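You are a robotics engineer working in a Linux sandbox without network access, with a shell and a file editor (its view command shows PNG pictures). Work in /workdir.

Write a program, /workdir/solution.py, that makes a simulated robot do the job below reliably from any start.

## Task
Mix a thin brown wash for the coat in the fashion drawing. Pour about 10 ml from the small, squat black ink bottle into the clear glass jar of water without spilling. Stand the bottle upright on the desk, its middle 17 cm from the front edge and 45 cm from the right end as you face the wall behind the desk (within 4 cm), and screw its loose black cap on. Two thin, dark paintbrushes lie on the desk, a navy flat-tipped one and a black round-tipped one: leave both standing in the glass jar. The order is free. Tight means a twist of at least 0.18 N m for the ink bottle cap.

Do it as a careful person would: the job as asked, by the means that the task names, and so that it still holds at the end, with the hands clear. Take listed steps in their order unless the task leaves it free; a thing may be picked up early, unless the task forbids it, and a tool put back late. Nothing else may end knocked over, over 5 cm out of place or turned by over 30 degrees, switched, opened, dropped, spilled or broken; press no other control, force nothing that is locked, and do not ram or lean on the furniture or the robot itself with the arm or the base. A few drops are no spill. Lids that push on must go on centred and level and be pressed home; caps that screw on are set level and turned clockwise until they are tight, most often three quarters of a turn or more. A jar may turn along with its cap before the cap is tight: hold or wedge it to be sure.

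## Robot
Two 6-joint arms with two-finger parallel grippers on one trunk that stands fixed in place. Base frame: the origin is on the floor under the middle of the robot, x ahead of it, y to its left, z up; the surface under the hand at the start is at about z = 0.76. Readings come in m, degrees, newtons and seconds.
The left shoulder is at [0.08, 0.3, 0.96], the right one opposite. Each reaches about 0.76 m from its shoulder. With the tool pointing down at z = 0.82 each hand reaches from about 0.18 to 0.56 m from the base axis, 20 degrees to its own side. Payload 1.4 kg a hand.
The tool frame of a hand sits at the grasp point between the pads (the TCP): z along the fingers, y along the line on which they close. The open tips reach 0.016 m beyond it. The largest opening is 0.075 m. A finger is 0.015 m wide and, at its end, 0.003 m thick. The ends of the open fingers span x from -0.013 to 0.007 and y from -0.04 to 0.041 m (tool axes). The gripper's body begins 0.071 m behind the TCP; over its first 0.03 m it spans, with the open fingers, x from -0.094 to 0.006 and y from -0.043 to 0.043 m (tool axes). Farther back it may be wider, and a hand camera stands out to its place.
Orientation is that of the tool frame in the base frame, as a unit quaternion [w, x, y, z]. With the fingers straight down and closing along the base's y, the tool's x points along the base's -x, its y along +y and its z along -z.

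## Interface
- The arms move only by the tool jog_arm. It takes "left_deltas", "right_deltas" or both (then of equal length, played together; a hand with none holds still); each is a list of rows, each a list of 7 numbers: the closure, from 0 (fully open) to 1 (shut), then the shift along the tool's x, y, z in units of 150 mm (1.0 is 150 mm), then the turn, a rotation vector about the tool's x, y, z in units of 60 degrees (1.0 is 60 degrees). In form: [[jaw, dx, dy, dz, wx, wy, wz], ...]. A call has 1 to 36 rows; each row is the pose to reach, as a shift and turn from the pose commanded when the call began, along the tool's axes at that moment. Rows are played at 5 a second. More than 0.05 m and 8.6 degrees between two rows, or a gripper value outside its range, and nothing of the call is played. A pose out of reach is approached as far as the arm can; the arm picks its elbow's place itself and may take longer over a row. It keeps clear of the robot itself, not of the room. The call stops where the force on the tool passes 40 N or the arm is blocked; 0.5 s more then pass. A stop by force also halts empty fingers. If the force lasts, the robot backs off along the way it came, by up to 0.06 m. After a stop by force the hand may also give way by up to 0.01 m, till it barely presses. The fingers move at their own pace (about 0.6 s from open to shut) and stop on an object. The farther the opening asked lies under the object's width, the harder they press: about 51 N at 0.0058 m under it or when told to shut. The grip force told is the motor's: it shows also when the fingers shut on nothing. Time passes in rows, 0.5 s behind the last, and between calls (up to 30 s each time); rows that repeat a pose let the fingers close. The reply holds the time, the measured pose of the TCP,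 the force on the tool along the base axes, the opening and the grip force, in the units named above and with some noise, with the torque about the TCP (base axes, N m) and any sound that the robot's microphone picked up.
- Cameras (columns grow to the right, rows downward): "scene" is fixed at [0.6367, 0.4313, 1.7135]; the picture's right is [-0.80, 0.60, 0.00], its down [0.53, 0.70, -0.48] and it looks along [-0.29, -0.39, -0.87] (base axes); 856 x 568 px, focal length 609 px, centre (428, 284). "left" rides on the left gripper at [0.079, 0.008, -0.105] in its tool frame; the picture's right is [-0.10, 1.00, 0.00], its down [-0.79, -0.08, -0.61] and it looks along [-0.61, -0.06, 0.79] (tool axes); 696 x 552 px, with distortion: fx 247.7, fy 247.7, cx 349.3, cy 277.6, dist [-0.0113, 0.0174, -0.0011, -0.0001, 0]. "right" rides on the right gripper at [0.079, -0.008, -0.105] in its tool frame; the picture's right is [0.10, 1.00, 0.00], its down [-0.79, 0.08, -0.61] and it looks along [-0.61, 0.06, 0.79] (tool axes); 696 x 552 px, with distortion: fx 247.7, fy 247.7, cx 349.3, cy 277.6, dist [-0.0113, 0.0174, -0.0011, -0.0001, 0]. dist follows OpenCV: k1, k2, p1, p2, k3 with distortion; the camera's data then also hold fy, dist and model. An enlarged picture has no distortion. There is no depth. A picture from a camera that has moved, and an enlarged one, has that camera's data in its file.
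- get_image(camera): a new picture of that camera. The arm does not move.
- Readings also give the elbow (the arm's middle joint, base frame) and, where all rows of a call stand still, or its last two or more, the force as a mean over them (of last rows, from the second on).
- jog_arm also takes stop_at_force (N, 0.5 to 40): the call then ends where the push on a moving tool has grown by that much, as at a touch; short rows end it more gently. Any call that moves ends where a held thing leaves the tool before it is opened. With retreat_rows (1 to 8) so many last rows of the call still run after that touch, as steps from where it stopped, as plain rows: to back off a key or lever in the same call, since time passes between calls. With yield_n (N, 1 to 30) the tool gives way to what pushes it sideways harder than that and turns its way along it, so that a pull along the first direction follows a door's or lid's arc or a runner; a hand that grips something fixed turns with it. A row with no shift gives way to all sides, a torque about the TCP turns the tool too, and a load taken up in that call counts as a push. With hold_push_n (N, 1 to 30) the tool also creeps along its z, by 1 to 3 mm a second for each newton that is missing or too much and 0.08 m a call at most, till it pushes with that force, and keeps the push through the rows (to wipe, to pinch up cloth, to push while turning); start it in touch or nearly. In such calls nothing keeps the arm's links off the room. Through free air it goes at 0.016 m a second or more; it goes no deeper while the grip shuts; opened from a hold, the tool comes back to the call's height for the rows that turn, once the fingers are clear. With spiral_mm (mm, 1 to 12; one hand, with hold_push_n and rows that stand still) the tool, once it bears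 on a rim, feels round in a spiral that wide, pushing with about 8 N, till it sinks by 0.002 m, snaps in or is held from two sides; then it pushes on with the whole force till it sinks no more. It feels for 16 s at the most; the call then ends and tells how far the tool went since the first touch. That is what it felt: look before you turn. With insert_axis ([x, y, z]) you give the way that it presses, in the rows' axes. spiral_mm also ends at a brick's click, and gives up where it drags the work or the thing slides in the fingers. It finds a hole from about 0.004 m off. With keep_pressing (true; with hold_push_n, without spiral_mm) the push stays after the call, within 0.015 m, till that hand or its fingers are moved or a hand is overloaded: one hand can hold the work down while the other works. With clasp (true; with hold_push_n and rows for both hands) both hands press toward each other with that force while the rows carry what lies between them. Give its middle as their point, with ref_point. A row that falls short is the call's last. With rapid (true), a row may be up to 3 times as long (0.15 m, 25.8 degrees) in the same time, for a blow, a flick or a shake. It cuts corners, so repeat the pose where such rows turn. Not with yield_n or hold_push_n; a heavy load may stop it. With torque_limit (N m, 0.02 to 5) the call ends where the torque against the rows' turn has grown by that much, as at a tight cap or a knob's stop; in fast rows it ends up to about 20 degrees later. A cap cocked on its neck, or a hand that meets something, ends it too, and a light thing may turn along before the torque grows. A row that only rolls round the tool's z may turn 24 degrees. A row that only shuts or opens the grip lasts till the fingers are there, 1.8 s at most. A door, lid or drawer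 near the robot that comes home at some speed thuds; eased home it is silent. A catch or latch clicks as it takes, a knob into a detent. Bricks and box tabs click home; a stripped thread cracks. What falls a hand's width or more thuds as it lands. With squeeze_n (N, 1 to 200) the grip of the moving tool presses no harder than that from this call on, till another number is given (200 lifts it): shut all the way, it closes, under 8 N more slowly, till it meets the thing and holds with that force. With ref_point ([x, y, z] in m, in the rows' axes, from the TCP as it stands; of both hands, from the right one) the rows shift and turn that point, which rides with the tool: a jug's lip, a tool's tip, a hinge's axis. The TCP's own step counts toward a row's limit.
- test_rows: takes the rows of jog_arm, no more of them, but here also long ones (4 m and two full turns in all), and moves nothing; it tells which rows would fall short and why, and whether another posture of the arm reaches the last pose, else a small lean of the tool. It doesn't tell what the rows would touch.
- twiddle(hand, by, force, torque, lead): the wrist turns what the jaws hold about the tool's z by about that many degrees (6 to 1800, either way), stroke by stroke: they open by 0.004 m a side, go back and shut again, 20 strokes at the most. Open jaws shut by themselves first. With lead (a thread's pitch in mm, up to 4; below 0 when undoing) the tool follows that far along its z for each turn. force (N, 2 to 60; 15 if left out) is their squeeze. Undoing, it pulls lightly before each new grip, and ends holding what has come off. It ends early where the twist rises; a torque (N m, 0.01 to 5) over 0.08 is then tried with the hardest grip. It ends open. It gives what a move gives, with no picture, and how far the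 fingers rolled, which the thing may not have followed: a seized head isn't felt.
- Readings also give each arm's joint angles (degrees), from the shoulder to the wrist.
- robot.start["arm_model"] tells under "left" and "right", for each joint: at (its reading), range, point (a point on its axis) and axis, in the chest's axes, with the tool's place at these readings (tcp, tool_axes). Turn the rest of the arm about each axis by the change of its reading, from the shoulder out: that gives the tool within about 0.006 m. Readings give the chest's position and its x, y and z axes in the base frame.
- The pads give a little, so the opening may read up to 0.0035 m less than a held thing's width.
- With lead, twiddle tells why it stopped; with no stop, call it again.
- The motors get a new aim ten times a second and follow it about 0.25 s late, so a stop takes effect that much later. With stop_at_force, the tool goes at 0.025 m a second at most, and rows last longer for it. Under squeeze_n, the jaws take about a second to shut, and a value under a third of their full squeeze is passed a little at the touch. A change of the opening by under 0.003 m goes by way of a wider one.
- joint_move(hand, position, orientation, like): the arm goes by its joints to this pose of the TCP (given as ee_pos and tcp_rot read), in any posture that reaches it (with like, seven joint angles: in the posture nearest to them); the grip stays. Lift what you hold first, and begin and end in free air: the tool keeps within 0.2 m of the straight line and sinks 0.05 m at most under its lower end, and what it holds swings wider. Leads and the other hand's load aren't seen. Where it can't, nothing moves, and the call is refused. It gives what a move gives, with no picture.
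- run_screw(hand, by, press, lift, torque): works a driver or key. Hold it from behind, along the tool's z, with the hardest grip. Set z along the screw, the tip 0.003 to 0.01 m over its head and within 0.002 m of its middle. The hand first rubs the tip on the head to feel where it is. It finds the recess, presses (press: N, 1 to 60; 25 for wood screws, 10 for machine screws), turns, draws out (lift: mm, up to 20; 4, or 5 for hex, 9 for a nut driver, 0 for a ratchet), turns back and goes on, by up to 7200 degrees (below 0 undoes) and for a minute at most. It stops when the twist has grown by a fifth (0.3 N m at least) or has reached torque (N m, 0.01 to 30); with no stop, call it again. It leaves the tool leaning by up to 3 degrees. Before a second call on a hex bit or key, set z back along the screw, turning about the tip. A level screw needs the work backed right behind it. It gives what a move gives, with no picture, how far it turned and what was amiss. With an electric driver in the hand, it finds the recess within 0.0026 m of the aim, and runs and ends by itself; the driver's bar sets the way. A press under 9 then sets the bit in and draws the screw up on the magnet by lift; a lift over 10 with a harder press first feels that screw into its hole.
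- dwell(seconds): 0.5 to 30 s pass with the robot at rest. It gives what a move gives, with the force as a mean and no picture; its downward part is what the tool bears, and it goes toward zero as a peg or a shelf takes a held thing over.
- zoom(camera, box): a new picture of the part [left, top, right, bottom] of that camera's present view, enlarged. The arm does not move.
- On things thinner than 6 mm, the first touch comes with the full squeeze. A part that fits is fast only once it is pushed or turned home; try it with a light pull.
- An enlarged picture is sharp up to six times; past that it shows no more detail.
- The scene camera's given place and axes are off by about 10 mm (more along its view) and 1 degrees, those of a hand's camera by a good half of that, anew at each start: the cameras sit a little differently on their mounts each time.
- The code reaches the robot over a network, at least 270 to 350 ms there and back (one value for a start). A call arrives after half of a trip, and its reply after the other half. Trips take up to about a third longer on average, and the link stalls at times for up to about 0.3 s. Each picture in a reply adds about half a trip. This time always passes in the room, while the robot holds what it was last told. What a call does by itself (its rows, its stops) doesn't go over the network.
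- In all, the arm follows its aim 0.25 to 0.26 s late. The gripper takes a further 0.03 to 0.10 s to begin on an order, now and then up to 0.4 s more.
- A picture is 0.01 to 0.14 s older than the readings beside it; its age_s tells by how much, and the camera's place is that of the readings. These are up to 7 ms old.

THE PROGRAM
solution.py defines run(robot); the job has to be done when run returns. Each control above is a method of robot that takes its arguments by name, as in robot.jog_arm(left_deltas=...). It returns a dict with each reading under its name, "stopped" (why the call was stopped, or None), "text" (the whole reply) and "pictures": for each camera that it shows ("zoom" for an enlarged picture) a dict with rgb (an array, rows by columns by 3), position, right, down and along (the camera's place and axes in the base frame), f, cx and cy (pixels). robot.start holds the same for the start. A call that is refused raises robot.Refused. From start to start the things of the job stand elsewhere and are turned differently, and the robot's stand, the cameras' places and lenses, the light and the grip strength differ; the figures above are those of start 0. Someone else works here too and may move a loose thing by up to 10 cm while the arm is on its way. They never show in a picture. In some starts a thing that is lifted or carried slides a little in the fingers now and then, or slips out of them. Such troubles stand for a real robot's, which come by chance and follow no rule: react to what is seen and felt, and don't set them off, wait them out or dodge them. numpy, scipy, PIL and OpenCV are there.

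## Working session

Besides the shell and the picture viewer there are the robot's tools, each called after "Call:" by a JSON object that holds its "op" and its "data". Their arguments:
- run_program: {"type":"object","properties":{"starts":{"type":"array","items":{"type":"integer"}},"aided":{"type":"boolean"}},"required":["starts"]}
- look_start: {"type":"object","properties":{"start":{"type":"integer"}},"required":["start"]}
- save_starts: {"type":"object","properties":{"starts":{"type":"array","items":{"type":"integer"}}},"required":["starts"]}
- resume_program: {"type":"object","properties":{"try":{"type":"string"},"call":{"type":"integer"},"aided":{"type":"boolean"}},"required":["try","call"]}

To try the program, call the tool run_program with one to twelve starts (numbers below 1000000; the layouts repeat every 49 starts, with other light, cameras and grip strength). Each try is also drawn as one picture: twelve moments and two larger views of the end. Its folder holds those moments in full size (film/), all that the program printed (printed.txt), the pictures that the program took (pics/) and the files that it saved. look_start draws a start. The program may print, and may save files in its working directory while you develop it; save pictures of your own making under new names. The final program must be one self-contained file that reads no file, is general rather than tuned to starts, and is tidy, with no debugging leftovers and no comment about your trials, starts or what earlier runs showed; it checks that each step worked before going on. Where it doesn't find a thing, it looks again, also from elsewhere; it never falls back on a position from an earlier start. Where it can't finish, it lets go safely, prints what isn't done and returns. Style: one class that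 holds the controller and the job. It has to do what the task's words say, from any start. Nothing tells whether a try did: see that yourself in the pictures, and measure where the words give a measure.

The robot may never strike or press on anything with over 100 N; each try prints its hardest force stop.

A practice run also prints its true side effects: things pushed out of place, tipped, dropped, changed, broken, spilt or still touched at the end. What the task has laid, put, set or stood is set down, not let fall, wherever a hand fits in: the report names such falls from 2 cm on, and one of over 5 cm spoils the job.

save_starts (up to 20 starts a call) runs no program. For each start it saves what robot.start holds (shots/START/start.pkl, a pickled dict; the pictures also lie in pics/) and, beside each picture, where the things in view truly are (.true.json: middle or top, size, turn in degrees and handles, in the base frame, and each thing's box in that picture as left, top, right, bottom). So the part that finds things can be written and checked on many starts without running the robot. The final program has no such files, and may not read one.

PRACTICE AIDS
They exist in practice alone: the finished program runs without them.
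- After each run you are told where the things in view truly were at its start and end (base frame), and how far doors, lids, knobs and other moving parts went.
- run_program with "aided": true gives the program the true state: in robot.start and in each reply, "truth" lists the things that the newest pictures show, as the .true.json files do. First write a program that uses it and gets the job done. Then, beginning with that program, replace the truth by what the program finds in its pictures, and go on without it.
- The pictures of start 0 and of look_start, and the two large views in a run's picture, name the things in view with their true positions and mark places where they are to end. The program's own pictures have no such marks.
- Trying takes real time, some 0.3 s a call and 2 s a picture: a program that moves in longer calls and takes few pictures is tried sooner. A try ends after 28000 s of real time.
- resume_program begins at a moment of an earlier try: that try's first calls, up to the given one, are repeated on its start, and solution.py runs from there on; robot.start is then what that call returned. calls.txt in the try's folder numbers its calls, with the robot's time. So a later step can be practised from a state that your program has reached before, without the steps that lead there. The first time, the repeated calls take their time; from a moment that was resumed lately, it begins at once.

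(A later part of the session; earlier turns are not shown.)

Call:
{"op": "run_program", "data": {"starts": [285,281,273,287,286,274,248]}}

```text
start 285: the program ran to its end; ended at 996 s after 455 calls; force stops 0; side effects: none; picture: runs/036_start285/film.png
truly, at the start (base frame, m): ink bottle middle [0.538, -0.29, 0.784], turned -23.0 degrees; jar of clean water middle [0.527, 0.051, 0.814], turned 60.0 degrees; front right of the desk top [0.43, -0.3, 0.76], turned -90.0 degrees; navy flat brush middle [0.369, 0.07, 0.763], turned -90.0 degrees; black round brush middle [0.53, 0.27, 0.763], turned 90.0 degrees; green sketching pencil middle [0.605, -0.264, 0.764], turned 7.0 degrees; blunt red pencil middle [0.637, -0.275, 0.764], turned 6.0 degrees; eraser middle [0.6, -0.45, 0.766], turned -70.0 degrees; cap of the burnt sienna tube middle [0.643, 0.469, 0.772], turned -90.0 degrees; coat study middle [0.745, 0.238, 0.76], its own corners [[0.598, 0.345, 0.76], [0.595, 0.135, 0.76], [0.892, 0.131, 0.76], [0.895, 0.341, 0.76]], 100% lying open; hair dryer middle [0.785, -0.371, 0.787], turned -91.0 degrees; green paint palette middle [0.755, 0.452, 0.762], turned -91.0 degrees; cap of the olive green tube middle [0.613, 0.639, 0.775], turned -101.0 degrees; ink bottle cap middle [0.714, 0.042, 0.766], turned -90.0 degrees; hair dryer's key middle [0.799, -0.416, 0.804], slid to -0.0 (shut 0.0, open 0.002); long yellow brush middle [0.706, -0.006, 0.765], turned 132.0 degrees
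truly, at the end (base frame, m): ink bottle middle [0.469, -0.146, 0.784], turned 68.0 degrees; jar of clean water middle [0.527, 0.051, 0.814], turned 60.0 degrees; front right of the desk top [0.43, -0.3, 0.76], turned -90.0 degrees; navy flat brush middle [0.513, 0.04, 0.85], turned -17.0 degrees; black round brush middle [0.536, 0.041, 0.836], turned 45.0 degrees; cap of the olive green tube middle [0.613, 0.639, 0.775], turned -101.0 degrees; eraser middle [0.6, -0.45, 0.766], turned -70.0 degrees; tube of olive green paint middle [0.666, 0.629, 0.768], turned -101.0 degrees; cap of the yellow ochre tube middle [0.641, 0.702, 0.775], turned -88.0 degrees; cap of the burnt sienna tube middle [0.643, 0.469, 0.772], turned -90.0 degrees
truly, parts that move: hair dryer's key slides from 0 (shut) to 2 (open) mm: -0 at the start, -0 to -0 on the way, -0 at the end; warm lamp head turns from -35 (shut) to 35 (open) degrees: -0 at the start, -0 to -0 on the way, -0 at the end
up 0.93 [-0.3  0.8  0.4] [ 0. -0.  0.] at [ 0.456 -0.144  0.76 ] tilt 0.0 
DUMP stand_brush379 after call 379 t 836.8
[379 837s] > stand_brush black brush
[379 837s] > pick left black brush
[381 845s] jar [None] [-0.1  0.3 -0. ] [([-0.0, 0.0], 0.58)] steep [0.67] shown [1.0] 
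[386 853s] close left black brush  sup 0.75 [-0.  -1.4 -0.5] [-0.6 -0.  -0. ] at [0.437 0.272 0.762] tilt 90.0 
[396 867s] UNSETTLED left 3.2 [-2.8 -0.3 -1.1] q [-3.3 64.8 49.1 50.6 -0.  -1. ] lead [-0.1  0.4 -0.4  0.2  0.2  0.2] F [4.4, 0.2, 0.7] time_s: 867.0
[397 868s] press 2.5 [1.4, 0.3, 2.0] M [-0.02, 0.06, 0.02] z 16.0
[398 871s] shut left 0.0027 31.6 tip z -0.1
[398 871s] hold left black brush 0.0027 31.6 lean 10 F [3.1, 0.2, 2.0]
[399 873s] press 0 [-0.3, 0.2, -0.2] M [0.01, 0.02, -0.05] z 2.8
[402 882s] swivel [None] -2.75 best 0.93 at -4.0 open 0.0027 believed [0.527 0.038 0.967] tilt 15 
[403 882s] jar [None] [-0.1  0.3 -0. ] [([-0.0, 0.0], 0.59)] steep [0.67] shown [1.0] 
[405 887s] jar [None] [-2.1  4.4 -0. ] [([-2.0, 4.0], 0.77)] steep [0.67] shown [1.0] 
[405 887s] jar seen True
[405 887s] > let_go left
[407 893s] > observe left
[410 899s] > observe left
[415 913s] standing black brush True tilt 27
DUMP stand_brush415 after call 415 t 913.2
[415 913s] > stand_brush navy brush
[415 913s] > pick left navy brush
[416 913s] jar [None] [-0.6 -0.8 -0. ] [([-1.0, -1.0], 0.75)] steep [0.67] shown [1.0] 
[421 925s] close left navy brush  sup 0.93 [ 0.   0.4 -1.2] [-0.  0.  0.] at [0.455 0.071 0.762] tilt 90.0 
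[432 942s] press 2.5 [1.1, -1.4, 1.3] M [0.02, 0.02, -0.06] z 12.4
[433 944s] shut left 0.0031 31.1 tip z -3.7
[433 944s] hold left navy brush 0.0031 31.1 lean 1 F [-0.3, 0.1, 1.5]
[434 946s] press 0 [0.9, -0.7, 0.7] M [0.06, -0.03, 0.02] z 2.4
[437 955s] swivel [None] 0.25 best 0.83 at 1.0 open 0.0031 believed [0.484 0.026 0.98 ] tilt 23 
[438 955s] jar [None] [-0.6 -0.8  0. ] [([-1.0, -1.0], 0.77)] steep [0.67] shown [1.0] 
[443 963s] jar [None] [-0.6 -0.7 -0. ] [([-1.0, -1.0], 0.77)] steep [0.67] shown [1.0] 
[443 963s] jar seen True
[443 963s] > let_go left
[445 969s] > observe left
[449 980s] > observe left
[454 994s] standing navy brush True tilt 32
[454 994s] > check_bottle
DUMP stand_bottle455 after call 455 t 994.3
[455 994s] > stand_bottle
The job is done.
[455 994s] END {'ink poured', 'navy brush in the jar', 'black brush in the jar', 'desk surveyed', 'cap on', 'bottle seen in its place', 'cap tight', 'bottle in its place', 'cap screwed down'} [0.17 0.45 0.76]

start 281: the program ran to its end; ended at 1353 s after 607 calls; force stops 0; side effects: none; picture: runs/036_start281/film.png
truly, at the start (base frame, m): ink bottle middle [0.444, -0.275, 0.784], turned -26.0 degrees; jar of clean water middle [0.483, -0.087, 0.814], turned -174.0 degrees; front right of the desk top [0.38, -0.35, 0.76], turned -90.0 degrees; navy flat brush middle [0.319, 0.02, 0.763], turned -90.0 degrees; black round brush middle [0.48, 0.22, 0.763], turned 90.0 degrees; green sketching pencil middle [0.555, -0.314, 0.764], turned 7.0 degrees; blunt red pencil middle [0.587, -0.325, 0.764], turned 6.0 degrees; eraser middle [0.55, -0.5, 0.766], turned -70.0 degrees; coat study middle [0.695, 0.188, 0.76], its own corners [[0.548, 0.295, 0.76], [0.545, 0.085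, 0.76], [0.842, 0.081, 0.76], [0.845, 0.291, 0.76]], 100% lying open; green paint palette middle [0.705, 0.402, 0.762], turned -91.0 degrees; hair dryer middle [0.735, -0.421, 0.787], turned -91.0 degrees; cap of the olive green tube middle [0.563, 0.589, 0.775], turned -101.0 degrees; tube of olive green paint middle [0.616, 0.579, 0.768], turned -101.0 degrees; long yellow brush middle [0.656, -0.056, 0.765], turned 132.0 degrees; charcoal pencil middle [0.678, -0.082, 0.764], turned -37.0 degrees; navy fine liner middle [0.656, -0.04, 0.765], turned -48.0 degrees
truly, at the end (base frame, m): ink bottle middle [0.415, -0.198, 0.784], turned -119.0 degrees; jar of clean water middle [0.483, -0.087, 0.814], turned -174.0 degrees; front right of the desk top [0.38, -0.35, 0.76], turned -90.0 degrees; navy flat brush middle [0.493, -0.072, 0.85], turned 100.0 degrees; black round brush middle [0.479, -0.107, 0.84], turned -1.0 degrees; eraser middle [0.55, -0.5, 0.766], turned -70.0 degrees
truly, parts that move: hair dryer's key slides from 0 (shut) to 2 (open) mm: -0 at the start, -0 to -0 on the way, -0 at the end; warm lamp head turns from -35 (shut) to 35 (open) degrees: -0 at the start, -0 to -0 on the way, -0 at the end
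1079s] > put right
[501 1090s] press 4 [-0.1, 0.3, 7.1] M [0.08, 0.04, 0.02] z 3.5
[502 1092s] press 0.5 [3.0, 0.2, -0.3] M [0.04, -0.08, -0.07] z 4.3
[502 1092s] > let_go right
[504 1095s] press 0 [0.5, -0.1, 0.2] M [-0.03, -0.02, -0.02] z 16.2
[506 1097s] close right navy brush  sup 0.99 [-0.   0.5  0.6] [ 0.4 -0.  -0. ] at [ 0.474 -0.174  0.762] tilt 90.0 
DUMP stand_brush507 after call 507 t 1104.3
[507 1104s] > stand_brush navy brush
[507 1104s] > look_around
DUMP stock547 after call 547 t 1206.0
[547 1206s] jar [None, None, None, None] [7.6 3.6 0. ] [([8.0, 4.0], 0.51)] steep [0.89, 0.89, 0.89] shown [0.5, 1.0, 0.67] 
[547 1206s] stock {'jar': [0.48, -0.084, 0.76], 'bottle': [0.413, -0.195, 0.76], 'navy brush': [0.474, -0.176, 0.762]} level 0.8066 cap z None
[547 1206s] > observe right
[550 1224s] > observe right
[555 1240s] standing navy brush False False
[555 1240s] > pick right navy brush
[556 1240s] jar [None] [-10.6  -3.9  -0. ] [([-11.0, -4.0], 0.4)] steep [0.9] shown [1.0] 
[556 1240s] > observe left
[561 1262s] jar [None, 'left'] [-10.8  -4.1   0. ] [([-11.0, -4.0], 0.25)] steep [0.9, 0.83] shown [1.0, 1.0] 
[561 1262s] JAR MOVED [ 0.47  -0.088  0.76 ] 
[566 1268s] close right navy brush  sup 0.98 [-0.   0.  -0.8] [ 0.2 -0.   0. ] at [ 0.474 -0.175  0.762] tilt 90.0 
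[580 1286s] UNSETTLED right 2.0 [-1.2 -0.1  1.5] q [-10.2  60.1  61.   60.2   1.6  64.4] lead [-0.1  0.6 -0.3  0.4  0.3  0.2] F [4.9, -0.5, 1.2] time_s: 1285.9
[581 1287s] press 2.5 [-0.9, 0.3, 3.3] M [-0.04, -0.05, -0.03] z 15.0
[582 1290s] shut right 0.0027 34.6 tip z -0.9
[582 1290s] hold right navy brush 0.0027 34.6 lean 0 F [3.4, -0.4, 2.6]
[583 1292s] press 0 [0.9, -0.1, 0.6] M [-0.03, 0.04, 0.02] z 3.0
[587 1304s] > observe left
[592 1319s] swivel ['left'] -0.5 best 0.99 at -0.5 open 0.0027 believed [ 0.477 -0.081  0.984] tilt 7 
[593 1319s] jar [None] [-0.  0. -0.] [([-0.0, 0.0], 0.45)] steep [0.89] shown [1.0] 
[596 1324s] jar [None] [ 0.1  0.3 -0. ] [([0.0, 0.0], 0.42)] steep [0.89] shown [1.0] 
[596 1324s] jar seen True
[596 1324s] > let_go right
[598 1330s] > observe right
[601 1336s] > observe right
[606 1351s] standing navy brush True tilt 33
[606 1351s] > check_bottle
DUMP stand_bottle607 after call 607 t 1351.3
[607 1351s] > stand_bottle
The job is done.
[607 1351s] END {'black brush in the jar', 'ink poured', 'bottle in its place', 'cap on', 'navy brush in the jar', 'bottle seen in its place', 'desk surveyed', 'cap tight', 'cap screwed down'} [0.167 0.45  0.76 ]

start 273: the program ran to its end; ended at 727 s after 349 calls; force stops 0; side effects: none; picture: runs/036_start273/film.png
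truly, at the start (base frame, m): ink bottle middle [0.74, -0.223, 0.784], turned -47.0 degrees; jar of clean water middle [0.462, -0.135, 0.814], turned -138.0 degrees; front right of the desk top [0.693, -0.297, 0.76], turned -45.0 degrees; navy flat brush middle [0.389, -0.078, 0.763], turned -45.0 degrees; black round brush middle [0.361, 0.177, 0.763], turned 135.0 degrees; cap of the burnt sienna tube middle [0.3, 0.398, 0.772], turned -45.0 degrees; coat study middle [0.535, 0.306, 0.76], its own corners [[0.356, 0.278, 0.76], [0.502, 0.127, 0.76], [0.715, 0.334, 0.76], [0.569, 0.485, 0.76]], 100% lying open; green paint palette middle [0.391, 0.465, 0.762], turned -46.0 degrees; rinse cup middle [0.583, 0.418, 0.807], turned -45.0 degrees; tube of burnt sienna paint middle [0.586, 0.489, 0.776], turned -73.0 degrees; paint spatula middle [0.497, 0.516, 0.772], turned 13.0 degrees; tube of olive green paint middle [0.203, 0.527, 0.768], turned -56.0 degrees; ink bottle cap middle [0.652, 0.146, 0.766], turned -45.0 degrees; navy fine liner middle [0.669, 0.117, 0.765], turned -3.0 degrees; wide red brush middle [0.737, 0.364, 0.765], turned 47.0 degrees; long yellow brush middle [0.68, 0.106, 0.765], turned 177.0 degrees
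truly, at the end (base frame, m): ink bottle middle [0.61, -0.159, 0.784], turned 138.0 degrees; jar of clean water middle [0.462, -0.135, 0.814], turned -138.0 degrees; front right of the desk top [0.693, -0.297, 0.76], turned -45.0 degrees; navy flat brush middle [0.453, -0.12, 0.85], turned -153.0 degrees; black round brush middle [0.449, -0.122, 0.839], turned 34.0 degrees; daylight lamp head middle [0.239, 0.816, 1.139], turned to -0.0 degrees (shut -35.0, open 35.0); tube of yellow ochre paint middle [0.171, 0.6, 0.768], turned -43.0 degrees; tube of olive green paint middle [0.203, 0.527, 0.768], turned -56.0 degrees; tube of burnt umber paint middle [0.103, 0.614, 0.768], turned -49.0 degrees; tube of titanium white paint middle [0.072, 0.676, 0.768], turned -46.0 degrees; paint rag middle [0.163, 0.797, 0.768], its own corners [[0.062, 0.781, 0.763], [0.158, 0.709, 0.763], [0.263, 0.804, 0.766], [0.154, 0.899, 0.764]], 89% lying open; cap of the burnt sienna tube middle [0.3, 0.398, 0.772], turned -45.0 degrees; green paint palette middle [0.391, 0.465, 0.762], turned -46.0 degrees; tube of lemon yellow paint middle [0.011, 0.71, 0.768], turned -30.0 degrees; sharpener's crank middle [-0.06, 0.739, 0.857], turned to 0.0 degrees (shut 0.0, open 360.0); daylight lamp post middle [0.243, 0.968, 1.071], turned to -0.0 degrees (shut -50.0, open 50.0)
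truly, parts that move: daylight lamp head turns from -35 (shut) to 35 (open) degrees: -0 at the start, -0 to -0 on the way, -0 at the end; sharpener's crank turns from 0 (shut) to 360 (open) degrees: 0 at the start, 0 to 0 on the way, 0 at the end; daylight lamp post turns from -50 (shut) to 50 (open) degrees: -0 at the start, -0 to -0 on the way, -0 at the end; warm lamp head turns from -35 (shut) to 35 (open) degrees: -0 at the start, -0 to -0 on the way, -0 at the end; water mister trigger turns from 0 (shut) to 20 (open) degrees: -0 at the start, -0 to -0 on the way, -0 at the end; hair dryer's key slides from 0 (shut) to 2 (open) mm: -0 at the start, -0 to -0 on the way, -0 at the end
p 0.86 [-0.2 -0.3  0.6] [-0. -0.  0.] at [ 0.616 -0.163  0.76 ] tilt 0.0 
DUMP stand_brush281 after call 281 t 565.1
[281 565s] > stand_brush black brush
[281 565s] > pick left black brush
[283 573s] jar [None] [-0.3  1.1 -0. ] [([-0.0, 1.0], 0.58)] steep [0.75] shown [1.0] 
[286 578s] close left black brush  sup 0.82 [-0.   0.7 -0.6] [ 0. -0. -0.] at [0.314 0.119 0.762] tilt 90.0 
[293 589s] press 2.5 [-0.3, -0.4, -0.4] M [-0.01, 0.1, 0.04] z 17.7
[294 592s] shut left 0.0022 32.5 tip z 1.6
[294 592s] hold left black brush 0.0022 32.5 lean 1 F [-0.8, 0.0, 0.5]
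[295 593s] press 0 [0.4, -0.2, -0.8] M [-0.02, -0.01, 0.03] z 2.0
[299 610s] swivel [None] None best 0.10 at 2.5 open 0.0022 believed [ 0.459 -0.136  0.969] tilt 7 
[299 610s] > observe right
[304 621s] swivel [None, 'right'] 0.0 best 0.99 at 0.0 open 0.0022 believed [ 0.459 -0.136  0.969] tilt 7 
[305 621s] jar [None] [-0.4  1.1 -0. ] [([-0.0, 1.0], 0.58)] steep [0.75] shown [1.0] 
[309 627s] jar [None] [-3.8  0.6  0. ] [([-4.0, 1.0], 0.58)] steep [0.75] shown [1.0] 
[309 627s] jar seen True
[309 627s] > let_go left
[312 640s] > observe right
[315 647s] > observe right
[320 660s] standing black brush True tilt 26
DUMP stand_brush320 after call 320 t 660.0
[320 660s] > stand_brush navy brush
[320 660s] > pick right navy brush
[321 660s] jar [None] [-3.9  0.5 -0. ] [([-4.0, 1.0], 0.56)] steep [0.75] shown [1.0] 
[324 669s] close right navy brush  sup 0.77 [-0.  -0.1 -0. ] [-0.1 -0.   0. ] at [ 0.464 -0.012  0.762] tilt 90.0 
[329 678s] press 2.5 [-1.9, -0.5, 1.5] M [0.01, -0.06, -0.03] z 14.1
[330 681s] shut right 0.0025 32.2 tip z -1.3
[330 681s] hold right navy brush 0.0025 32.2 lean 28 F [-1.5, -0.5, 2.4]
[331 682s] press 0 [0.8, -0.9, -0.3] M [-0.04, 0.0, -0.01] z 2.9
[335 694s] swivel [None] 0.5 best 0.76 at 1.0 open 0.0025 believed [ 0.457 -0.129  0.987] tilt 7 
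[336 694s] jar [None] [-4.   0.8  0. ] [([-4.0, 1.0], 0.48)] steep [0.75] shown [1.0] 
[338 699s] jar [None] [-4.1  0.8  0. ] [([-4.0, 1.0], 0.49)] steep [0.75] shown [1.0] 
[338 699s] jar seen True
[338 699s] > let_go right
[340 704s] > observe right
[343 712s] > observe right
[348 725s] standing navy brush True tilt 31
[348 725s] > check_bottle
DUMP stand_bottle349 after call 349 t 725.4
[349 725s] > stand_bottle
The job is done.
[349 725s] END {'cap screwed down', 'ink poured', 'desk surveyed', 'navy brush in the jar', 'bottle in its place', 'black brush in the jar', 'cap on', 'bottle seen in its place', 'cap tight'} [0.17 0.45 0.76]

start 287: the program ran to its end; ended at 797 s after 367 calls; force stops 0; side effects: none; picture: runs/036_start287/film.png
truly, at the start (base frame, m): ink bottle middle [0.428, -0.2, 0.784], turned -146.0 degrees; jar of clean water middle [0.409, 0.156, 0.814], turned -170.0 degrees; front right of the desk top [0.33, -0.3, 0.76], turned -90.0 degrees; navy flat brush middle [0.269, 0.07, 0.763], turned -90.0 degrees; black round brush middle [0.43, 0.27, 0.763], turned 90.0 degrees; green sketching pencil middle [0.505, -0.264, 0.764], turned 7.0 degrees; blunt red pencil middle [0.537, -0.275, 0.764], turned 6.0 degrees; eraser middle [0.5, -0.45, 0.766], turned -70.0 degrees; cap of the burnt sienna tube middle [0.543, 0.469, 0.772], turned -90.0 degrees; hair dryer middle [0.685, -0.371, 0.787], turned -91.0 degrees; coat study middle [0.645, 0.238, 0.76], its own corners [[0.498, 0.345, 0.76], [0.495, 0.135, 0.76], [0.792, 0.131, 0.76], [0.795, 0.341, 0.76]], 100% lying open; green paint palette middle [0.655, 0.452, 0.762], turned -91.0 degrees; hair dryer's key middle [0.699, -0.416, 0.804], slid to -0.0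 (shut 0.0, open 0.002); ink bottle cap middle [0.614, 0.042, 0.766], turned -90.0 degrees; charcoal pencil middle [0.628, -0.032, 0.764], turned -37.0 degrees; long yellow brush middle [0.606, -0.006, 0.765], turned 132.0 degrees
truly, at the end (base frame, m): ink bottle middle [0.383, -0.149, 0.784], turned -177.0 degrees; jar of clean water middle [0.409, 0.156, 0.814], turned -170.0 degrees; front right of the desk top [0.33, -0.3, 0.76], turned -90.0 degrees; navy flat brush middle [0.427, 0.153, 0.851], turned 16.0 degrees; black round brush middle [0.424, 0.143, 0.84], turned 29.0 degrees; eraser middle [0.5, -0.45, 0.766], turned -70.0 degrees
truly, parts that move: hair dryer's key slides from 0 (shut) to 2 (open) mm: -0 at the start, -0 to -0 on the way, -0 at the end; warm lamp head turns from -35 (shut) to 35 (open) degrees: -0 at the start, -0 to -0 on the way, -0 at the end
lieved [0.42  0.148 0.964] tilt 8 
[295 633s] jar [None] [ 0.   0.5 -0. ] [([0.0, 0.0], 0.4)] steep [0.87] shown [1.0] 
[300 642s] jar [None] [ 0.4  1.  -0. ] [([0.0, 1.0], 0.38)] steep [0.87] shown [0.79] 
[300 642s] jar seen True
[300 642s] > let_go left
[302 648s] > observe left
[305 654s] > observe left
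[310 665s] standing black brush True tilt 19
DUMP stand_brush310 after call 310 t 665.1
[310 665s] > stand_brush navy brush
[310 665s] > carry navy brush
[310 665s] > pick left navy brush
[311 665s] jar [None] [-2.5  0.2  0. ] [([-3.0, 0.0], 0.4)] steep [0.87] shown [1.0] 
[314 679s] close left navy brush  sup 0.71 [-0. -2. -0.] [-0.3 -0.  -0. ] at [0.372 0.067 0.762] tilt 90.0 
[319 688s] press 2.5 [0.7, -1.2, 0.1] M [0.01, 0.06, 0.05] z 16.7
[320 691s] shut left 0.004 35.7 tip z 0.4
[320 691s] hold left navy brush 0.004 35.7 lean 1 F [0.6, -0.5, -0.6]
[321 692s] press 0 [-0.7, 0.9, -0.2] M [-0.03, -0.02, 0.02] z 2.4
[322 694s] > put left
[327 710s] press 4 [-2.6, -1.4, 7.3] M [0.13, -0.04, -0.05] z 1.9
[328 711s] press 0.5 [2.0, 0.3, 1.9] M [0.0, -0.04, 0.01] z 2.3
[328 711s] > let_go left
[330 714s] press 0 [-1.0, 0.2, 0.5] M [-0.01, -0.05, -0.03] z 15.9
[332 717s] close left navy brush  sup 0.83 [ 0.   0.2 -0.1] [0.1 0.  0. ] at [0.397 0.491 0.762] tilt 90.0 
[332 717s] > pick left navy brush
[333 717s] jar [None] [-2.6  0.2  0. ] [([-3.0, 0.0], 0.4)] steep [0.87] shown [1.0] 
[336 728s] close left navy brush  sup 0.86 [0.  0.4 0.1] [ 0.1 -0.   0. ] at [0.396 0.491 0.762] tilt 90.0 
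[345 741s] press 2.5 [0.8, -1.0, 0.4] M [0.05, 0.03, -0.03] z 17.0
[346 744s] shut left 0.0031 35.9 tip z 0.9
[346 744s] hold left navy brush 0.0031 35.9 lean 0 F [0.6, -0.3, 0.2]
[347 746s] press 0 [-0.1, 0.0, -0.4] M [-0.01, 0.03, -0.01] z 2.8
[351 758s] swivel [None] -0.5 best 0.66 at -0.5 open 0.0031 believed [0.425 0.154 0.985] tilt 8 
[352 758s] jar [None] [-2.6  0.3  0. ] [([-3.0, 0.0], 0.39)] steep [0.87] shown [1.0] 
[355 765s] jar [None] [0.4 1.  0. ] [([0.0, 1.0], 0.35)] steep [0.87] shown [0.88] 
[355 765s] jar seen True
[355 765s] > let_go left
[357 772s] > observe left
[360 777s] > observe left
[366 796s] standing navy brush True tilt 29
[366 796s] > check_bottle
DUMP stand_bottle367 after call 367 t 795.5
[367 796s] > stand_bottle
The job is done.
[367 796s] END {'black brush in the jar', 'bottle seen in its place', 'cap on', 'cap tight', 'bottle in its place', 'cap screwed down', 'desk surveyed', 'navy brush in the jar', 'ink poured'} [0.182 0.449 0.759]

start 286: the program ran to its end; ended at 842 s after 410 calls; force stops 0; side effects: none; picture: runs/036_start286/film.png
truly, at the start (base frame, m): ink bottle middle [0.725, -0.223, 0.784], turned 160.0 degrees; jar of clean water middle [0.484, -0.067, 0.814], turned 17.0 degrees; front right of the desk top [0.693, -0.297, 0.76], turned -45.0 degrees; navy flat brush middle [0.389, -0.078, 0.763], turned -45.0 degrees; black round brush middle [0.361, 0.177, 0.763], turned 135.0 degrees; cap of the burnt sienna tube middle [0.3, 0.398, 0.772], turned -45.0 degrees; coat study middle [0.535, 0.306, 0.76], its own corners [[0.356, 0.278, 0.76], [0.502, 0.127, 0.76], [0.715, 0.334, 0.76], [0.569, 0.485, 0.76]], 100% lying open; green paint palette middle [0.391, 0.465, 0.762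], turned -46.0 degrees; tube of burnt sienna paint middle [0.586, 0.489, 0.776], turned -73.0 degrees; paint spatula middle [0.497, 0.516, 0.772], turned 13.0 degrees; ink bottle cap middle [0.652, 0.146, 0.766], turned -45.0 degrees; tube of olive green paint middle [0.203, 0.527, 0.768], turned -56.0 degrees; navy fine liner middle [0.669, 0.117, 0.765], turned -3.0 degrees; wide red brush middle [0.737, 0.364, 0.765], turned 47.0 degrees; long yellow brush middle [0.68, 0.106, 0.765], turned 177.0 degrees; green filbert brush middle [0.76, 0.384, 0.764], turned 45.0 degrees
truly, at the end (base frame, m): ink bottle middle [0.615, -0.161, 0.784], turned 35.0 degrees; jar of clean water middle [0.484, -0.067, 0.814], turned 17.0 degrees; front right of the desk top [0.693, -0.297, 0.76], turned -45.0 degrees; navy flat brush middle [0.494, -0.082, 0.85], turned 27.0 degrees; black round brush middle [0.471, -0.08, 0.839], turned -2.0 degrees; tube of olive green paint middle [0.203, 0.527, 0.768], turned -56.0 degrees; tube of yellow ochre paint middle [0.171, 0.6, 0.768], turned -43.0 degrees; tube of burnt umber paint middle [0.103, 0.614, 0.768], turned -49.0 degrees; cap of the burnt sienna tube middle [0.3, 0.398, 0.772], turned -45.0 degrees; green paint palette middle [0.391, 0.465, 0.762], turned -46.0 degrees; tube of titanium white paint middle [0.072, 0.676, 0.768], turned -46.0 degrees; paint rag middle [0.163, 0.797, 0.768], its own corners [[0.062, 0.781, 0.763], [0.158, 0.709, 0.763], [0.263, 0.804, 0.766], [0.154, 0.899, 0.764]], 89% lying open; tube of lemon yellow paint middle [0.011, 0.71, 0.768], turned -30.0 degrees; paint spatula middle [0.497, 0.516, 0.772], turned 13.0 degrees; sharpener's crank middle [-0.06, 0.739, 0.857], turned to 0.0 degrees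 (shut 0.0, open 360.0); water mister trigger middle [0.392, 0.93, 0.94], turned to -0.0 degrees (shut 0.0, open 20.0)
truly, parts that move: water mister trigger turns from 0 (shut) to 20 (open) degrees: -0 at the start, -0 to -0 on the way, -0 at the end; sharpener's crank turns from 0 (shut) to 360 (open) degrees: 0 at the start, 0 to 0 on the way, 0 at the end; warm lamp head turns from -35 (shut) to 35 (open) degrees: -0 at the start, -0 to -0 on the way, -0 at the end; daylight lamp head turns from -35 (shut) to 35 (open) degrees: -0 at the start, -0 to -0 on the way, -0 at the end
0.304 0.116 0.762] tilt 90.0 
[335 679s] UNSETTLED left 3.2 [2.9 0.6 0.7] q [ -8.2  34.4 108.1  34.1  -1.4 -51.2] lead [ 0.  -0.7 -0.4  0.1  0.3  0.5] F [0.3, 0.5, -1.1] time_s: 679.3
[336 681s] press 2.5 [0.6, -0.2, -0.9] M [-0.03, 0.05, -0.02] z 17.2
[337 684s] shut left 0.0026 38.7 tip z 1.4
[337 684s] hold left black brush 0.0026 38.7 lean 1 F [-1.6, -0.1, 0.1]
[338 685s] press 0 [-0.6, 0.5, -0.3] M [0.01, 0.0, -0.02] z 2.3
[342 697s] swivel [None] 0.75 best 0.85 at -1.0 open 0.0026 believed [ 0.473 -0.078  0.966] tilt 7 
[343 697s] jar [None] [ 0.8 -0.1 -0. ] [([1.0, -0.0], 0.58)] steep [0.82] shown [1.0] 
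[348 705s] jar [None] [-1.7  1.6  0. ] [([-2.0, 2.0], 0.54)] steep [0.82] shown [1.0] 
[348 705s] jar seen True
[348 705s] > let_go left
[351 718s] > observe right
[354 725s] > observe right
[359 737s] standing black brush True tilt 23
DUMP stand_brush359 after call 359 t 737.4
[359 737s] > stand_brush navy brush
[359 737s] > pick left navy brush
[360 737s] jar [None] [-1.7  1.6  0. ] [([-2.0, 2.0], 0.49)] steep [0.82] shown [1.0] 
[367 754s] close left navy brush  sup 0.74 [-0.   1.7 -0. ] [-0. -0. -0.] at [ 0.456 -0.013  0.762] tilt 90.0 
[375 766s] UNSETTLED left 2.0 [-0.2  0.2  2. ] q [-62.3  66.6  45.5  63.6  -0.7  74.7] lead [ 0.   0.3  0.9 -0.2 -0.2  0.2] F [0.5, -1.3, 0.6] time_s: 765.8
[383 775s] UNSETTLED left 8.5 [-2.7  5.9 -5. ] q [-62.6  66.2  45.6  62.3  -0.7  74.9] lead [-0.   0.4  0.6 -0.1  0.   0.1] F [4.6, -6.5, -0.5] time_s: 774.7
[384 776s] press 2.5 [-6.3, 10.8, 0.6] M [-0.06, -0.09, -0.04] z 14.7
[385 779s] shut left 0.003 36.0 tip z -1.0
[385 779s] hold left navy brush 0.003 36.0 lean 0 F [-1.1, 1.8, 2.5]
[386 781s] press 0 [-2.1, 3.6, 0.9] M [-0.04, 0.0, 0.03] z 3.0
[389 790s] > observe right
[394 803s] swivel ['right'] 0.75 best 0.99 at 1.0 open 0.003 believed [ 0.488 -0.08   0.987] tilt 7 
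[395 803s] jar [None] [-1.8  1.6  0. ] [([-2.0, 2.0], 0.54)] steep [0.82] shown [1.0] 
[398 809s] jar [None] [-1.9  1.6 -0. ] [([-2.0, 2.0], 0.5)] steep [0.82] shown [1.0] 
[398 809s] jar seen True
[398 809s] > let_go left
[401 822s] > observe right
[404 829s] > observe right
[409 841s] standing navy brush True tilt 31
[409 841s] > check_bottle
DUMP stand_bottle410 after call 410 t 840.7
[410 841s] > stand_bottle
The job is done.
[410 841s] END {'navy brush in the jar', 'black brush in the jar', 'bottle seen in its place', 'cap screwed down', 'cap tight', 'ink poured', 'desk surveyed', 'cap on', 'bottle in its place'} [0.173 0.448 0.76 ]

start 274: the program ran to its end; ended at 931 s after 434 calls; force stops 0; side effects: none; picture: runs/036_start274/film.png
truly, at the start (base frame, m): ink bottle middle [0.718, -0.21, 0.784], turned 116.0 degrees; jar of clean water middle [0.452, -0.104, 0.814], turned 49.0 degrees; front right of the desk top [0.693, -0.297, 0.76], turned -45.0 degrees; navy flat brush middle [0.389, -0.078, 0.763], turned -45.0 degrees; black round brush middle [0.361, 0.177, 0.763], turned 135.0 degrees; cap of the burnt sienna tube middle [0.3, 0.398, 0.772], turned -45.0 degrees; coat study middle [0.535, 0.306, 0.76], its own corners [[0.356, 0.278, 0.76], [0.502, 0.127, 0.76], [0.715, 0.334, 0.76], [0.569, 0.485, 0.76]], 100% lying open; green paint palette middle [0.391, 0.465, 0.762], turned -46.0 degrees; rinse cup middle [0.583, 0.418, 0.807], turned -45.0 degrees; tube of burnt sienna paint middle [0.586, 0.489, 0.776], turned -73.0 degrees; paint spatula middle [0.497, 0.516, 0.772], turned 13.0 degrees; ink bottle cap middle [0.652, 0.146, 0.766], turned -45.0 degrees; tube of olive green paint middle [0.203, 0.527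, 0.768], turned -56.0 degrees; navy fine liner middle [0.669, 0.117, 0.765], turned -3.0 degrees; wide red brush middle [0.737, 0.364, 0.765], turned 47.0 degrees; long yellow brush middle [0.68, 0.106, 0.765], turned 177.0 degrees
truly, at the end (base frame, m): ink bottle middle [0.608, -0.157, 0.784], turned 68.0 degrees; jar of clean water middle [0.452, -0.104, 0.814], turned 49.0 degrees; front right of the desk top [0.693, -0.297, 0.76], turned -45.0 degrees; navy flat brush middle [0.446, -0.121, 0.85], turned 156.0 degrees; black round brush middle [0.466, -0.096, 0.838], turned 69.0 degrees; tube of olive green paint middle [0.203, 0.527, 0.768], turned -56.0 degrees; tube of yellow ochre paint middle [0.171, 0.6, 0.768], turned -43.0 degrees; tube of burnt umber paint middle [0.103, 0.614, 0.768], turned -49.0 degrees; cap of the burnt sienna tube middle [0.3, 0.398, 0.772], turned -45.0 degrees; green paint palette middle [0.391, 0.465, 0.762], turned -46.0 degrees; daylight lamp head middle [0.239, 0.816, 1.139], turned to -0.0 degrees (shut -35.0, open 35.0); tube of titanium white paint middle [0.072, 0.676, 0.768], turned -46.0 degrees; paint rag middle [0.163, 0.797, 0.768], its own corners [[0.062, 0.781, 0.763], [0.158, 0.709, 0.763], [0.263, 0.804, 0.766], [0.154, 0.899, 0.764]], 89% lying open; tube of lemon yellow paint middle [0.011, 0.71, 0.768], turned -30.0 degrees; paint spatula middle [0.497, 0.516, 0.772], turned 13.0 degrees; sharpener's crank middle [-0.06, 0.739, 0.857], turned to 0.0 degrees (shut 0.0, open 360.0)
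truly, parts that move: daylight lamp head turns from -35 (shut) to 35 (open) degrees: -0 at the start, -0 to -0 on the way, -0 at the end; sharpener's crank turns from 0 (shut) to 360 (open) degrees: 0 at the start, 0 to 0 on the way, 0 at the end; warm lamp head turns from -35 (shut) to 35 (open) degrees: -0 at the start, -0 to -0 on the way, -0 at the end
s] hold left navy brush 0.0172 0.2 lean 1 F [-2.5, 5.0, -1.1]
Traceback (most recent call last):
  File "solution.py", line 1747, in pick
    self.hold(hand, name, self.where[name])
    ~~~~~~~~~^^^^^^^^^^^^^^^^^^^^^^^^^^^^^^
  File "solution.py", line 2572, in hold
    try: return super().hold(hand, name, *a, **k)
                ~~~~~~~~~~~~^^^^^^^^^^^^^^^^^^^^^
  File "solution.py", line 1696, in hold
    self.shut(hand, name, WIDTHS[name])
    ~~~~~~~~~^^^^^^^^^^^^^^^^^^^^^^^^^^
  File "solution.py", line 1692, in shut
    raise RuntimeError(f'the {hand} hand has missed the {name}')
RuntimeError: the left hand has missed the navy brush
Trouble: the left hand has missed the navy brush.
DUMP trouble337 after call 337 t 708.3
DUMP stand_brush341 after call 341 t 720.8
[341 721s] > stand_brush navy brush
[341 721s] > look_around
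DUMP stock379 after call 379 t 805.1
[379 805s] jar [None, None, None, None] [-0.4  0.3  0. ] [([-0.0, 0.0], 0.74)] steep [0.64, 0.64, 0.64] shown [0.54, 1.0, 0.0] 
[379 805s] stock {'jar': [0.449, -0.104, 0.76], 'bottle': [0.604, -0.156, 0.76], 'navy brush': [0.493, 0.082, 0.762]} level 0.8223 cap z None
[379 805s] > observe right
[382 822s] > observe right
[387 833s] standing navy brush False False
[387 833s] > pick left navy brush
[388 833s] jar [None] [-3.4  3.4  0. ] [([-3.0, 3.0], 0.75)] steep [0.64] shown [1.0] 
[391 846s] close left navy brush  sup 0.85 [-0.   0.4 -0.8] [ 0.1 -0.   0. ] at [0.493 0.083 0.762] tilt 90.0 
[408 867s] press 2.5 [-1.1, 3.1, 3.1] M [-0.05, 0.05, -0.01] z 16.3
[409 870s] shut left 0.0026 32.7 tip z 0.3
[409 870s] hold left navy brush 0.0026 32.7 lean 10 F [-1.3, 2.1, 2.5]
[410 871s] press 0 [-2.3, 2.9, 0.1] M [0.01, 0.02, -0.02] z 4.2
[413 881s] > observe right
[418 893s] swivel ['right'] -1.0 best 0.99 at -1.5 open 0.0026 believed [ 0.447 -0.114  0.988] tilt 7 
[419 893s] jar [None] [-3.4  3.4  0. ] [([-3.0, 3.0], 0.67)] steep [0.64] shown [1.0] 
[422 898s] jar [None] [-0.1  0.   0. ] [([-0.0, 0.0], 0.73)] steep [0.64] shown [1.0] 
[422 898s] jar seen True
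[422 898s] > let_go left
[425 911s] > observe right
[428 917s] > observe right
[433 930s] standing navy brush True tilt 31
[433 930s] > check_bottle
DUMP stand_bottle434 after call 434 t 929.9
[434 930s] > stand_bottle
The job is done.
[434 930s] END {'desk surveyed', 'bottle in its place', 'cap screwed down', 'bottle seen in its place', 'ink poured', 'cap tight', 'black brush in the jar', 'navy brush in the jar', 'cap on'} [0.171 0.453 0.76 ]

start 248: the program ran to its end; ended at 1167 s after 489 calls; force stops 0; side effects: none; picture: runs/036_start248/film.png
truly, at the start (base frame, m): ink bottle middle [0.484, -0.055, 0.784], turned -64.0 degrees; jar of clean water middle [0.477, 0.092, 0.814], turned 78.0 degrees; front right of the desk top [0.38, -0.25, 0.76], turned -90.0 degrees; navy flat brush middle [0.319, 0.12, 0.763], turned -90.0 degrees; black round brush middle [0.48, 0.32, 0.763], turned 90.0 degrees; green sketching pencil middle [0.555, -0.214, 0.764], turned 7.0 degrees; eraser middle [0.55, -0.4, 0.766], turned -70.0 degrees; blunt red pencil middle [0.587, -0.225, 0.764], turned 6.0 degrees; cap of the burnt sienna tube middle [0.593, 0.519, 0.772], turned -90.0 degrees; hair dryer middle [0.735, -0.321, 0.787], turned -91.0 degrees; coat study middle [0.695, 0.288, 0.76], its own corners [[0.548, 0.395, 0.76], [0.545, 0.185, 0.76], [0.842, 0.181, 0.76], [0.845, 0.391, 0.76]], 100% lying open; ink bottle cap middle [0.664, 0.092, 0.766], turned -90.0 degrees; hair dryer's key middle [0.749, -0.366, 0.804], slid to -0.0 (shut 0.0, open 0.002); navy fine liner middle [0.656, 0.06, 0.765], turned -48.0 degrees; long yellow brush middle [0.656, 0.044, 0.765], turned 132.0 degrees; green paint palette middle [0.705, 0.502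, 0.762], turned -91.0 degrees
truly, at the end (base frame, m): ink bottle middle [0.398, -0.103, 0.784], turned 55.0 degrees; jar of clean water middle [0.477, 0.092, 0.814], turned 78.0 degrees; front right of the desk top [0.38, -0.25, 0.76], turned -90.0 degrees; navy flat brush middle [0.477, 0.11, 0.851], turned 105.0 degrees; black round brush middle [0.491, 0.094, 0.836], turned 61.0 degrees; eraser middle [0.55, -0.4, 0.766], turned -70.0 degrees
truly, parts that move: hair dryer's key slides from 0 (shut) to 2 (open) mm: -0 at the start, -0 to -0 on the way, -0 at the end; warm lamp head turns from -35 (shut) to 35 (open) degrees: -0 at the start, -0 to -0 on the way, -0 at the end; warm lamp switch slides from 0 (shut) to 3 (open) mm: -0 at the start, -0 to -0 on the way, -0 at the end
 [ 0.405 -0.103  0.759] tilt 0.0 
DUMP stand_bottle401 after call 401 t 963.6
[401 964s] > stand_bottle
DUMP stand_brush401 after call 401 t 963.6
[401 964s] > stand_brush black brush
[401 964s] > pick left black brush
[402 964s] jar [None] [-0.1 -0.2 -0. ] [([-0.0, -0.0], 0.3)] steep [0.89] shown [1.0] 
[405 971s] close left black brush  sup 0.80 [-0.  -1.7 -0.4] [-0.6 -0.  -0. ] at [0.408 0.321 0.762] tilt 90.0 
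[415 985s] press 2.5 [-6.1, 0.3, 1.2] M [-0.02, -0.06, -0.03] z 15.9
[416 988s] shut left 0.0024 36.6 tip z 0.2
[416 988s] hold left black brush 0.0024 36.6 lean 9 F [2.3, 0.3, 1.3]
[417 990s] press 0 [2.7, 0.4, 0.1] M [0.08, -0.05, 0.03] z 2.1
[421 1003s] > observe right
[426 1019s] swivel ['right'] -0.5 best 1.00 at -0.5 open 0.0024 believed [0.503 0.095 0.96 ] tilt 16 
[427 1019s] jar [None] [-0.2 -0.2 -0. ] [([-0.0, -0.0], 0.28)] steep [0.89] shown [1.0] 
[430 1024s] > observe right
[436 1045s] jar ['right'] [-3.2  0.6 -0. ] [([-3.0, 1.0], 0.48)] steep [0.73] shown [1.0] 
[436 1045s] jar seen True
[436 1045s] > let_go left
[438 1051s] > observe left
[441 1057s] > observe left
[446 1068s] standing black brush True tilt 29
DUMP stand_brush446 after call 446 t 1068.4
[446 1068s] > stand_brush navy brush
[446 1068s] > pick right navy brush
[447 1068s] jar [None] [ 0.7  0.5 -0. ] [([1.0, 1.0], 0.55)] steep [0.89] shown [1.0] 
[452 1083s] close right navy brush  sup 0.82 [ 0.   0.2 -3.2] [-0.7  0.  -0. ] at [0.427 0.12  0.762] tilt 90.0 
[460 1096s] press 2.5 [-1.7, -2.3, 0.6] M [-0.04, -0.03, -0.03] z 15.9
[461 1099s] shut right 0.0036 36.9 tip z -0.1
[461 1099s] hold right navy brush 0.0036 36.9 lean 0 F [-1.1, -2.5, 0.8]
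[462 1100s] press 0 [-0.7, 0.0, -0.5] M [0.0, 0.0, 0.02] z 2.5
[466 1112s] > observe left
[471 1126s] swivel ['left'] 0.5 best 1.00 at 0.5 open 0.0036 believed [0.481 0.103 0.989] tilt 7 
[472 1126s] jar [None] [ 0.7  0.5 -0. ] [([1.0, 1.0], 0.54)] steep [0.89] shown [1.0] 
[477 1133s] jar [None] [0.6 0.5 0. ] [([1.0, 0.0], 0.5)] steep [0.89] shown [0.79] 
[477 1133s] jar seen True
[477 1133s] > let_go right
[480 1146s] > observe left
[483 1153s] > observe left
[488 1165s] standing navy brush True tilt 32
[488 1165s] > check_bottle
DUMP stand_bottle489 after call 489 t 1164.9
[489 1165s] > stand_bottle
The job is done.
[489 1165s] END {'bottle in its place', 'navy brush in the jar', 'cap screwed down', 'bottle seen in its place', 'black brush in the jar', 'ink poured', 'desk surveyed', 'cap on', 'cap tight'} [0.149 0.446 0.759]
```

```bash
cd /workdir && for d in runs/036_*; do echo "== $d"; grep -nE "Trouble|STOPPED|SOUND|JAR MOVED|jar seen False|ink arrived|look_around|swivel .* (-?[0-9]{2}|[4-9])\.[0-9]+ best|tip \(.*90.5" $d/printed.txt | cut -c1-220; done
```

```text
== runs/036_start248
17:Trouble: no hand can pour from the bottle into the jar.
21:[63 166s] > look_around
38:Trouble: no hand can pour from the bottle into the jar.
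42:[103 269s] > look_around
59:Trouble: no hand can pour from the bottle into the jar.
63:[144 375s] > look_around
80:Trouble: no hand can pour from the bottle into the jar.
84:[186 485s] > look_around
104:[258 661s] tip (np.float64(7.5), 90.5, 0.5) 90.6 lip [  5.3  -1.1 128.6]
115:[279 721s] ink arrived True
== runs/036_start273
34:[122 258s] tip (np.float64(-15.0), 90.5, 0.5) 90.4 lip [  4.6  -0.8 127.9]
44:[138 298s] ink arrived True
== runs/036_start274
33:[122 270s] tip (np.float64(-15.0), 90.5, 0.5) 90.6 lip [  7.8   1.5 129.4]
43:[138 307s] ink arrived True
155:Trouble: the left hand has missed the navy brush.
159:[341 721s] > look_around
== runs/036_start281
19:[93 219s] jar seen False
29:[113 268s] jar seen False
35:[121 289s] tip (np.float64(-7.5), 90.5, 0.5) 90.2 lip [  4.5  -1.3 127.6]
53:[147 366s] JAR MOVED [ 0.48  -0.086  0.76 ] 
62:[166 405s] JAR MOVED [ 0.473 -0.088  0.76 ] 
70:[178 436s] tip (np.float64(-7.5), 90.5, 0.5) 90.4 lip [  4.7  -1.6 126.7]
198:[431 924s] jar seen False
207:[454 972s] jar seen False
225:[489 1064s] swivel [None] 21.5 best 0.72 at 21.5 open 0.0032 believed [ 0.493 -0.103  0.986] tilt 16 
226:[491 1067s] swivel [None] -21.75 best 0.83 at -21.5 open 0.0032 believed [ 0.456 -0.108  0.983] tilt 15 
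227:[493 1070s] swivel [None] 22.25 best 0.73 at 25.5 open 0.0032 believed [ 0.489 -0.103  0.984] tilt 16 
228:[495 1076s] swivel [None] -23.25 best 0.80 at -22.5 open 0.0032 believed [ 0.455 -0.107  0.984] tilt 15 
242:Trouble: the navy brush cannot be brought over the jar.
252:[507 1104s] > look_around
263:[561 1262s] JAR MOVED [ 0.47  -0.088  0.76 ] 
== runs/036_start285
18:[90 212s] tip (np.float64(-7.5), 90.5, 0.5) 90.5 lip [  6.2  -1.5 132.1]
43:[135 303s] tip (np.float64(0.0), 90.5, 0.5) 90.6 lip [  5.7   0.1 131.8]
83:Trouble: the right hand has missed the cap.
87:[192 436s] > look_around
== runs/036_start286
35:[132 289s] tip (np.float64(-45.0), 90.5, 0.5) 90.0 lip [  5.6  -4.1 127.6]
45:[148 330s] ink arrived True
== runs/036_start287
18:[87 211s] tip (np.float64(15.0), 90.5, 0.5) 90.3 lip [  4.6  -0.3 128.1]
44:[131 307s] tip (np.float64(15.0), 90.5, 0.5) 90.6 lip [  5.4   1.6 130.4]
```

```bash
cd /workdir && sed -n 1,118p runs/036_start248/printed.txt | grep -vE "^\s+(~|\^|File|self\.|step|return|try|raise|hand, grasp)" | cut -c1-260
```

```text
[61 138s] stock {'jar': [0.667, 0.773, 0.76], 'bottle': [0.491, -0.055, 0.76], 'cap': [0.671, 0.092, 0.76], 'black brush': [0.408, 0.32, 0.762], 'navy brush': [0.425, 0.12, 0.762]} level 0.8281 cap z 1.0
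DUMP pour061 after call 61 t 138.4
[61 138s] > pour
Traceback (most recent call last):
RuntimeError: no hand can pour from the bottle into the jar
Trouble: no hand can pour from the bottle into the jar.
DUMP trouble061 after call 61 t 138.4
DUMP pour063 after call 63 t 165.5
[63 166s] > pour
[63 166s] > look_around
DUMP stock101 after call 101 t 250.6
[101 251s] jar [None, None, None, None] [19.5  8.7  0.1] [([20.0, 9.0], 0.4), ([-110.0, -68.0], 0.34)] steep [0.89, 0.89, 0.89] shown [0.0, 0.0, 0.0] 
[101 251s] stock {'jar': [0.687, 0.782, 0.76], 'bottle': [0.491, -0.055, 0.76], 'cap': [0.671, 0.092, 0.76], 'black brush': [0.408, 0.32, 0.762], 'navy brush': [0.425, 0.12, 0.762]} level 0.8281 cap z 1.0
Traceback (most recent call last):
RuntimeError: no hand can pour from the bottle into the jar
Trouble: no hand can pour from the bottle into the jar.
DUMP trouble101 after call 101 t 250.6
DUMP pour103 after call 103 t 268.9
[103 269s] > pour
[103 269s] > look_around
DUMP stock142 after call 142 t 357.1
[142 357s] jar [None, None, None, None] [-117.   -52.5   -0.1] [([-7.0, -26.0], 0.31), ([-117.0, -53.0], 0.43)] steep [0.89, 0.89, 0.89] shown [0.0, 0.0, 0.0] 
[142 357s] stock {'jar': [0.57, 0.729, 0.76], 'bottle': [0.491, -0.055, 0.76], 'cap': [0.671, 0.092, 0.76], 'black brush': [0.409, 0.32, 0.762], 'navy brush': [0.424, 0.12, 0.762]} level 0.8281 cap z 1.0
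Traceback (most recent call last):
RuntimeError: no hand can pour from the bottle into the jar
Trouble: no hand can pour from the bottle into the jar.
DUMP trouble142 after call 142 t 357.1
DUMP pour144 after call 144 t 375.3
[144 375s] > pour
[144 375s] > look_around
DUMP stock184 after call 184 t 467.1
[184 467s] jar [None, None, None, None] [  4.  -62.8  -0. ] [([0.0, 0.0], 0.0), ([122.0, 13.0], 0.17), ([4.0, -63.0], 0.58), ([-44.0, -25.0], 0.23)] steep [0.89, 0.89, 0.89] shown [0.0, 0.0, 0.0] 
[184 467s] stock {'jar': [0.574, 0.666, 0.76], 'bottle': [0.491, -0.055, 0.76], 'cap': [0.672, 0.092, 0.76], 'black brush': [0.408, 0.319, 0.762], 'navy brush': [0.424, 0.12, 0.762]} level 0.8281 cap z 1.0
Traceback (most recent call last):
RuntimeError: no hand can pour from the bottle into the jar
Trouble: no hand can pour from the bottle into the jar.
DUMP trouble184 after call 184 t 467.1
DUMP pour186 after call 186 t 485.2
[186 485s] > pour
[186 485s] > look_around
DUMP stock225 after call 225 t 574.9
[225 575s] jar [None, None, None, None] None [([19.0, -6.0], 0.2), ([-46.0, -143.0], 0.23)] steep [0.91, 0.91, 0.91] shown [0.0, 0.0, 0.0] 
[225 575s] stock {'jar': [0.484, 0.092, 0.76], 'bottle': [0.491, -0.055, 0.76], 'cap': [0.672, 0.092, 0.76], 'black brush': [0.409, 0.32, 0.762], 'navy brush': [0.424, 0.12, 0.762]} level 0.8281 cap z 1.0
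[225 575s] > pick right bottle
[226 575s] jar [None] [2.2 1.9 0. ] [([2.0, 2.0], 0.65), ([-10.0, -8.0], 0.26)] steep [0.89] shown [1.0] 
[229 599s] close right bottle  sup 0.79 [0.1 1.5 0.3] [ 0.  0. -0.] at [ 0.491 -0.054  0.76 ] tilt 0.0 
[234 606s] close right bottle  sup 0.77 [ 0.5 -0.2 -0.4] [-0.  0. -0.] at [ 0.491 -0.054  0.76 ] tilt 0.0 
[239 614s] shut right 0.0448 59.6 tip z 9.5
[239 614s] hold right bottle 0.0448 59.6 lean 0 F [-2.2, -1.4, -0.4]
[240 614s] close right bottle held sup 0.82 [ 0.7  0.1 -0.1] [-0.  0. -0.] at [ 0.492 -0.054  0.76 ] tilt 0.0 
[243 622s] jar [None] [2.2 1.9 0. ] [([2.0, 2.0], 0.63), ([-10.0, -8.0], 0.29)] steep [0.89] shown [1.0] 
[244 627s] tip (np.float64(7.5), 55, 0.6) 54.3 lip [  4.9   0.8 147.3]
[245 627s] close right bottle held sup 0.83 [-0.1 -0.   0.2] [ 0. -0. -0.] at [0.532 0.099 0.887] tilt 54.3 
[246 632s] tip (np.float64(7.5), 68, 0.3) 67.6 lip [  4.4   1.  143.6]
[247 632s] > observe left
[252 644s] jar ['left'] [-4.3  6.4  0. ] [([-4.0, 6.0], 0.5), ([-4.0, 6.0], 0.52)] steep [0.65] shown [1.0] 
[252 644s] > observe left
[257 657s] jar ['left', 'left'] [-2.7  3.7 -2.4] [([-3.0, 4.0], 0.38), ([-3.0, 4.0], 0.37)] steep [0.65, 0.51] shown [1.0, 1.0] 
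[257 657s] jar seen True
[258 661s] tip (np.float64(7.5), 90.5, 0.5) 90.6 lip [  5.3  -1.1 128.6]
[260 665s] close right bottle held sup 0.83 [ 0.1  0.  -0.1] [-0. -0.  0.] at [0.536 0.097 0.898] tilt 89.4 
[261 673s] tip (np.float64(7.5), 0, 0.6) 0.4 lip [-97.4 -89.3 164.8]
[261 673s] > put right
[263 679s] close right bottle held sup 0.85 [-0.2 -0.   0.3] [0. 0. 0.] at [ 0.405 -0.099  0.789] tilt 0.5 
[267 686s] press 4 [-1.4, -0.6, 6.2] M [0.1, -0.02, 0.0] z -0.4
[268 688s] press 0.5 [-0.1, -0.1, -1.1] M [0.0, -0.07, 0.03] z 0.3
[268 688s] > let_go right
[270 691s] press 0 [-0.4, 0.1, 0.2] M [0.04, 0.0, 0.01] z 25.5
[272 693s] close right bottle  sup 0.71 [0.6 0.3 0.9] [-0.  0.  0.] at [ 0.406 -0.1    0.761] tilt 0.0 
[274 701s] > observe right
[279 721s] ink arrived True
DUMP start_cap279 after call 279 t 721.4
[279 721s] > start_cap
[279 721s] > pick left cap
```

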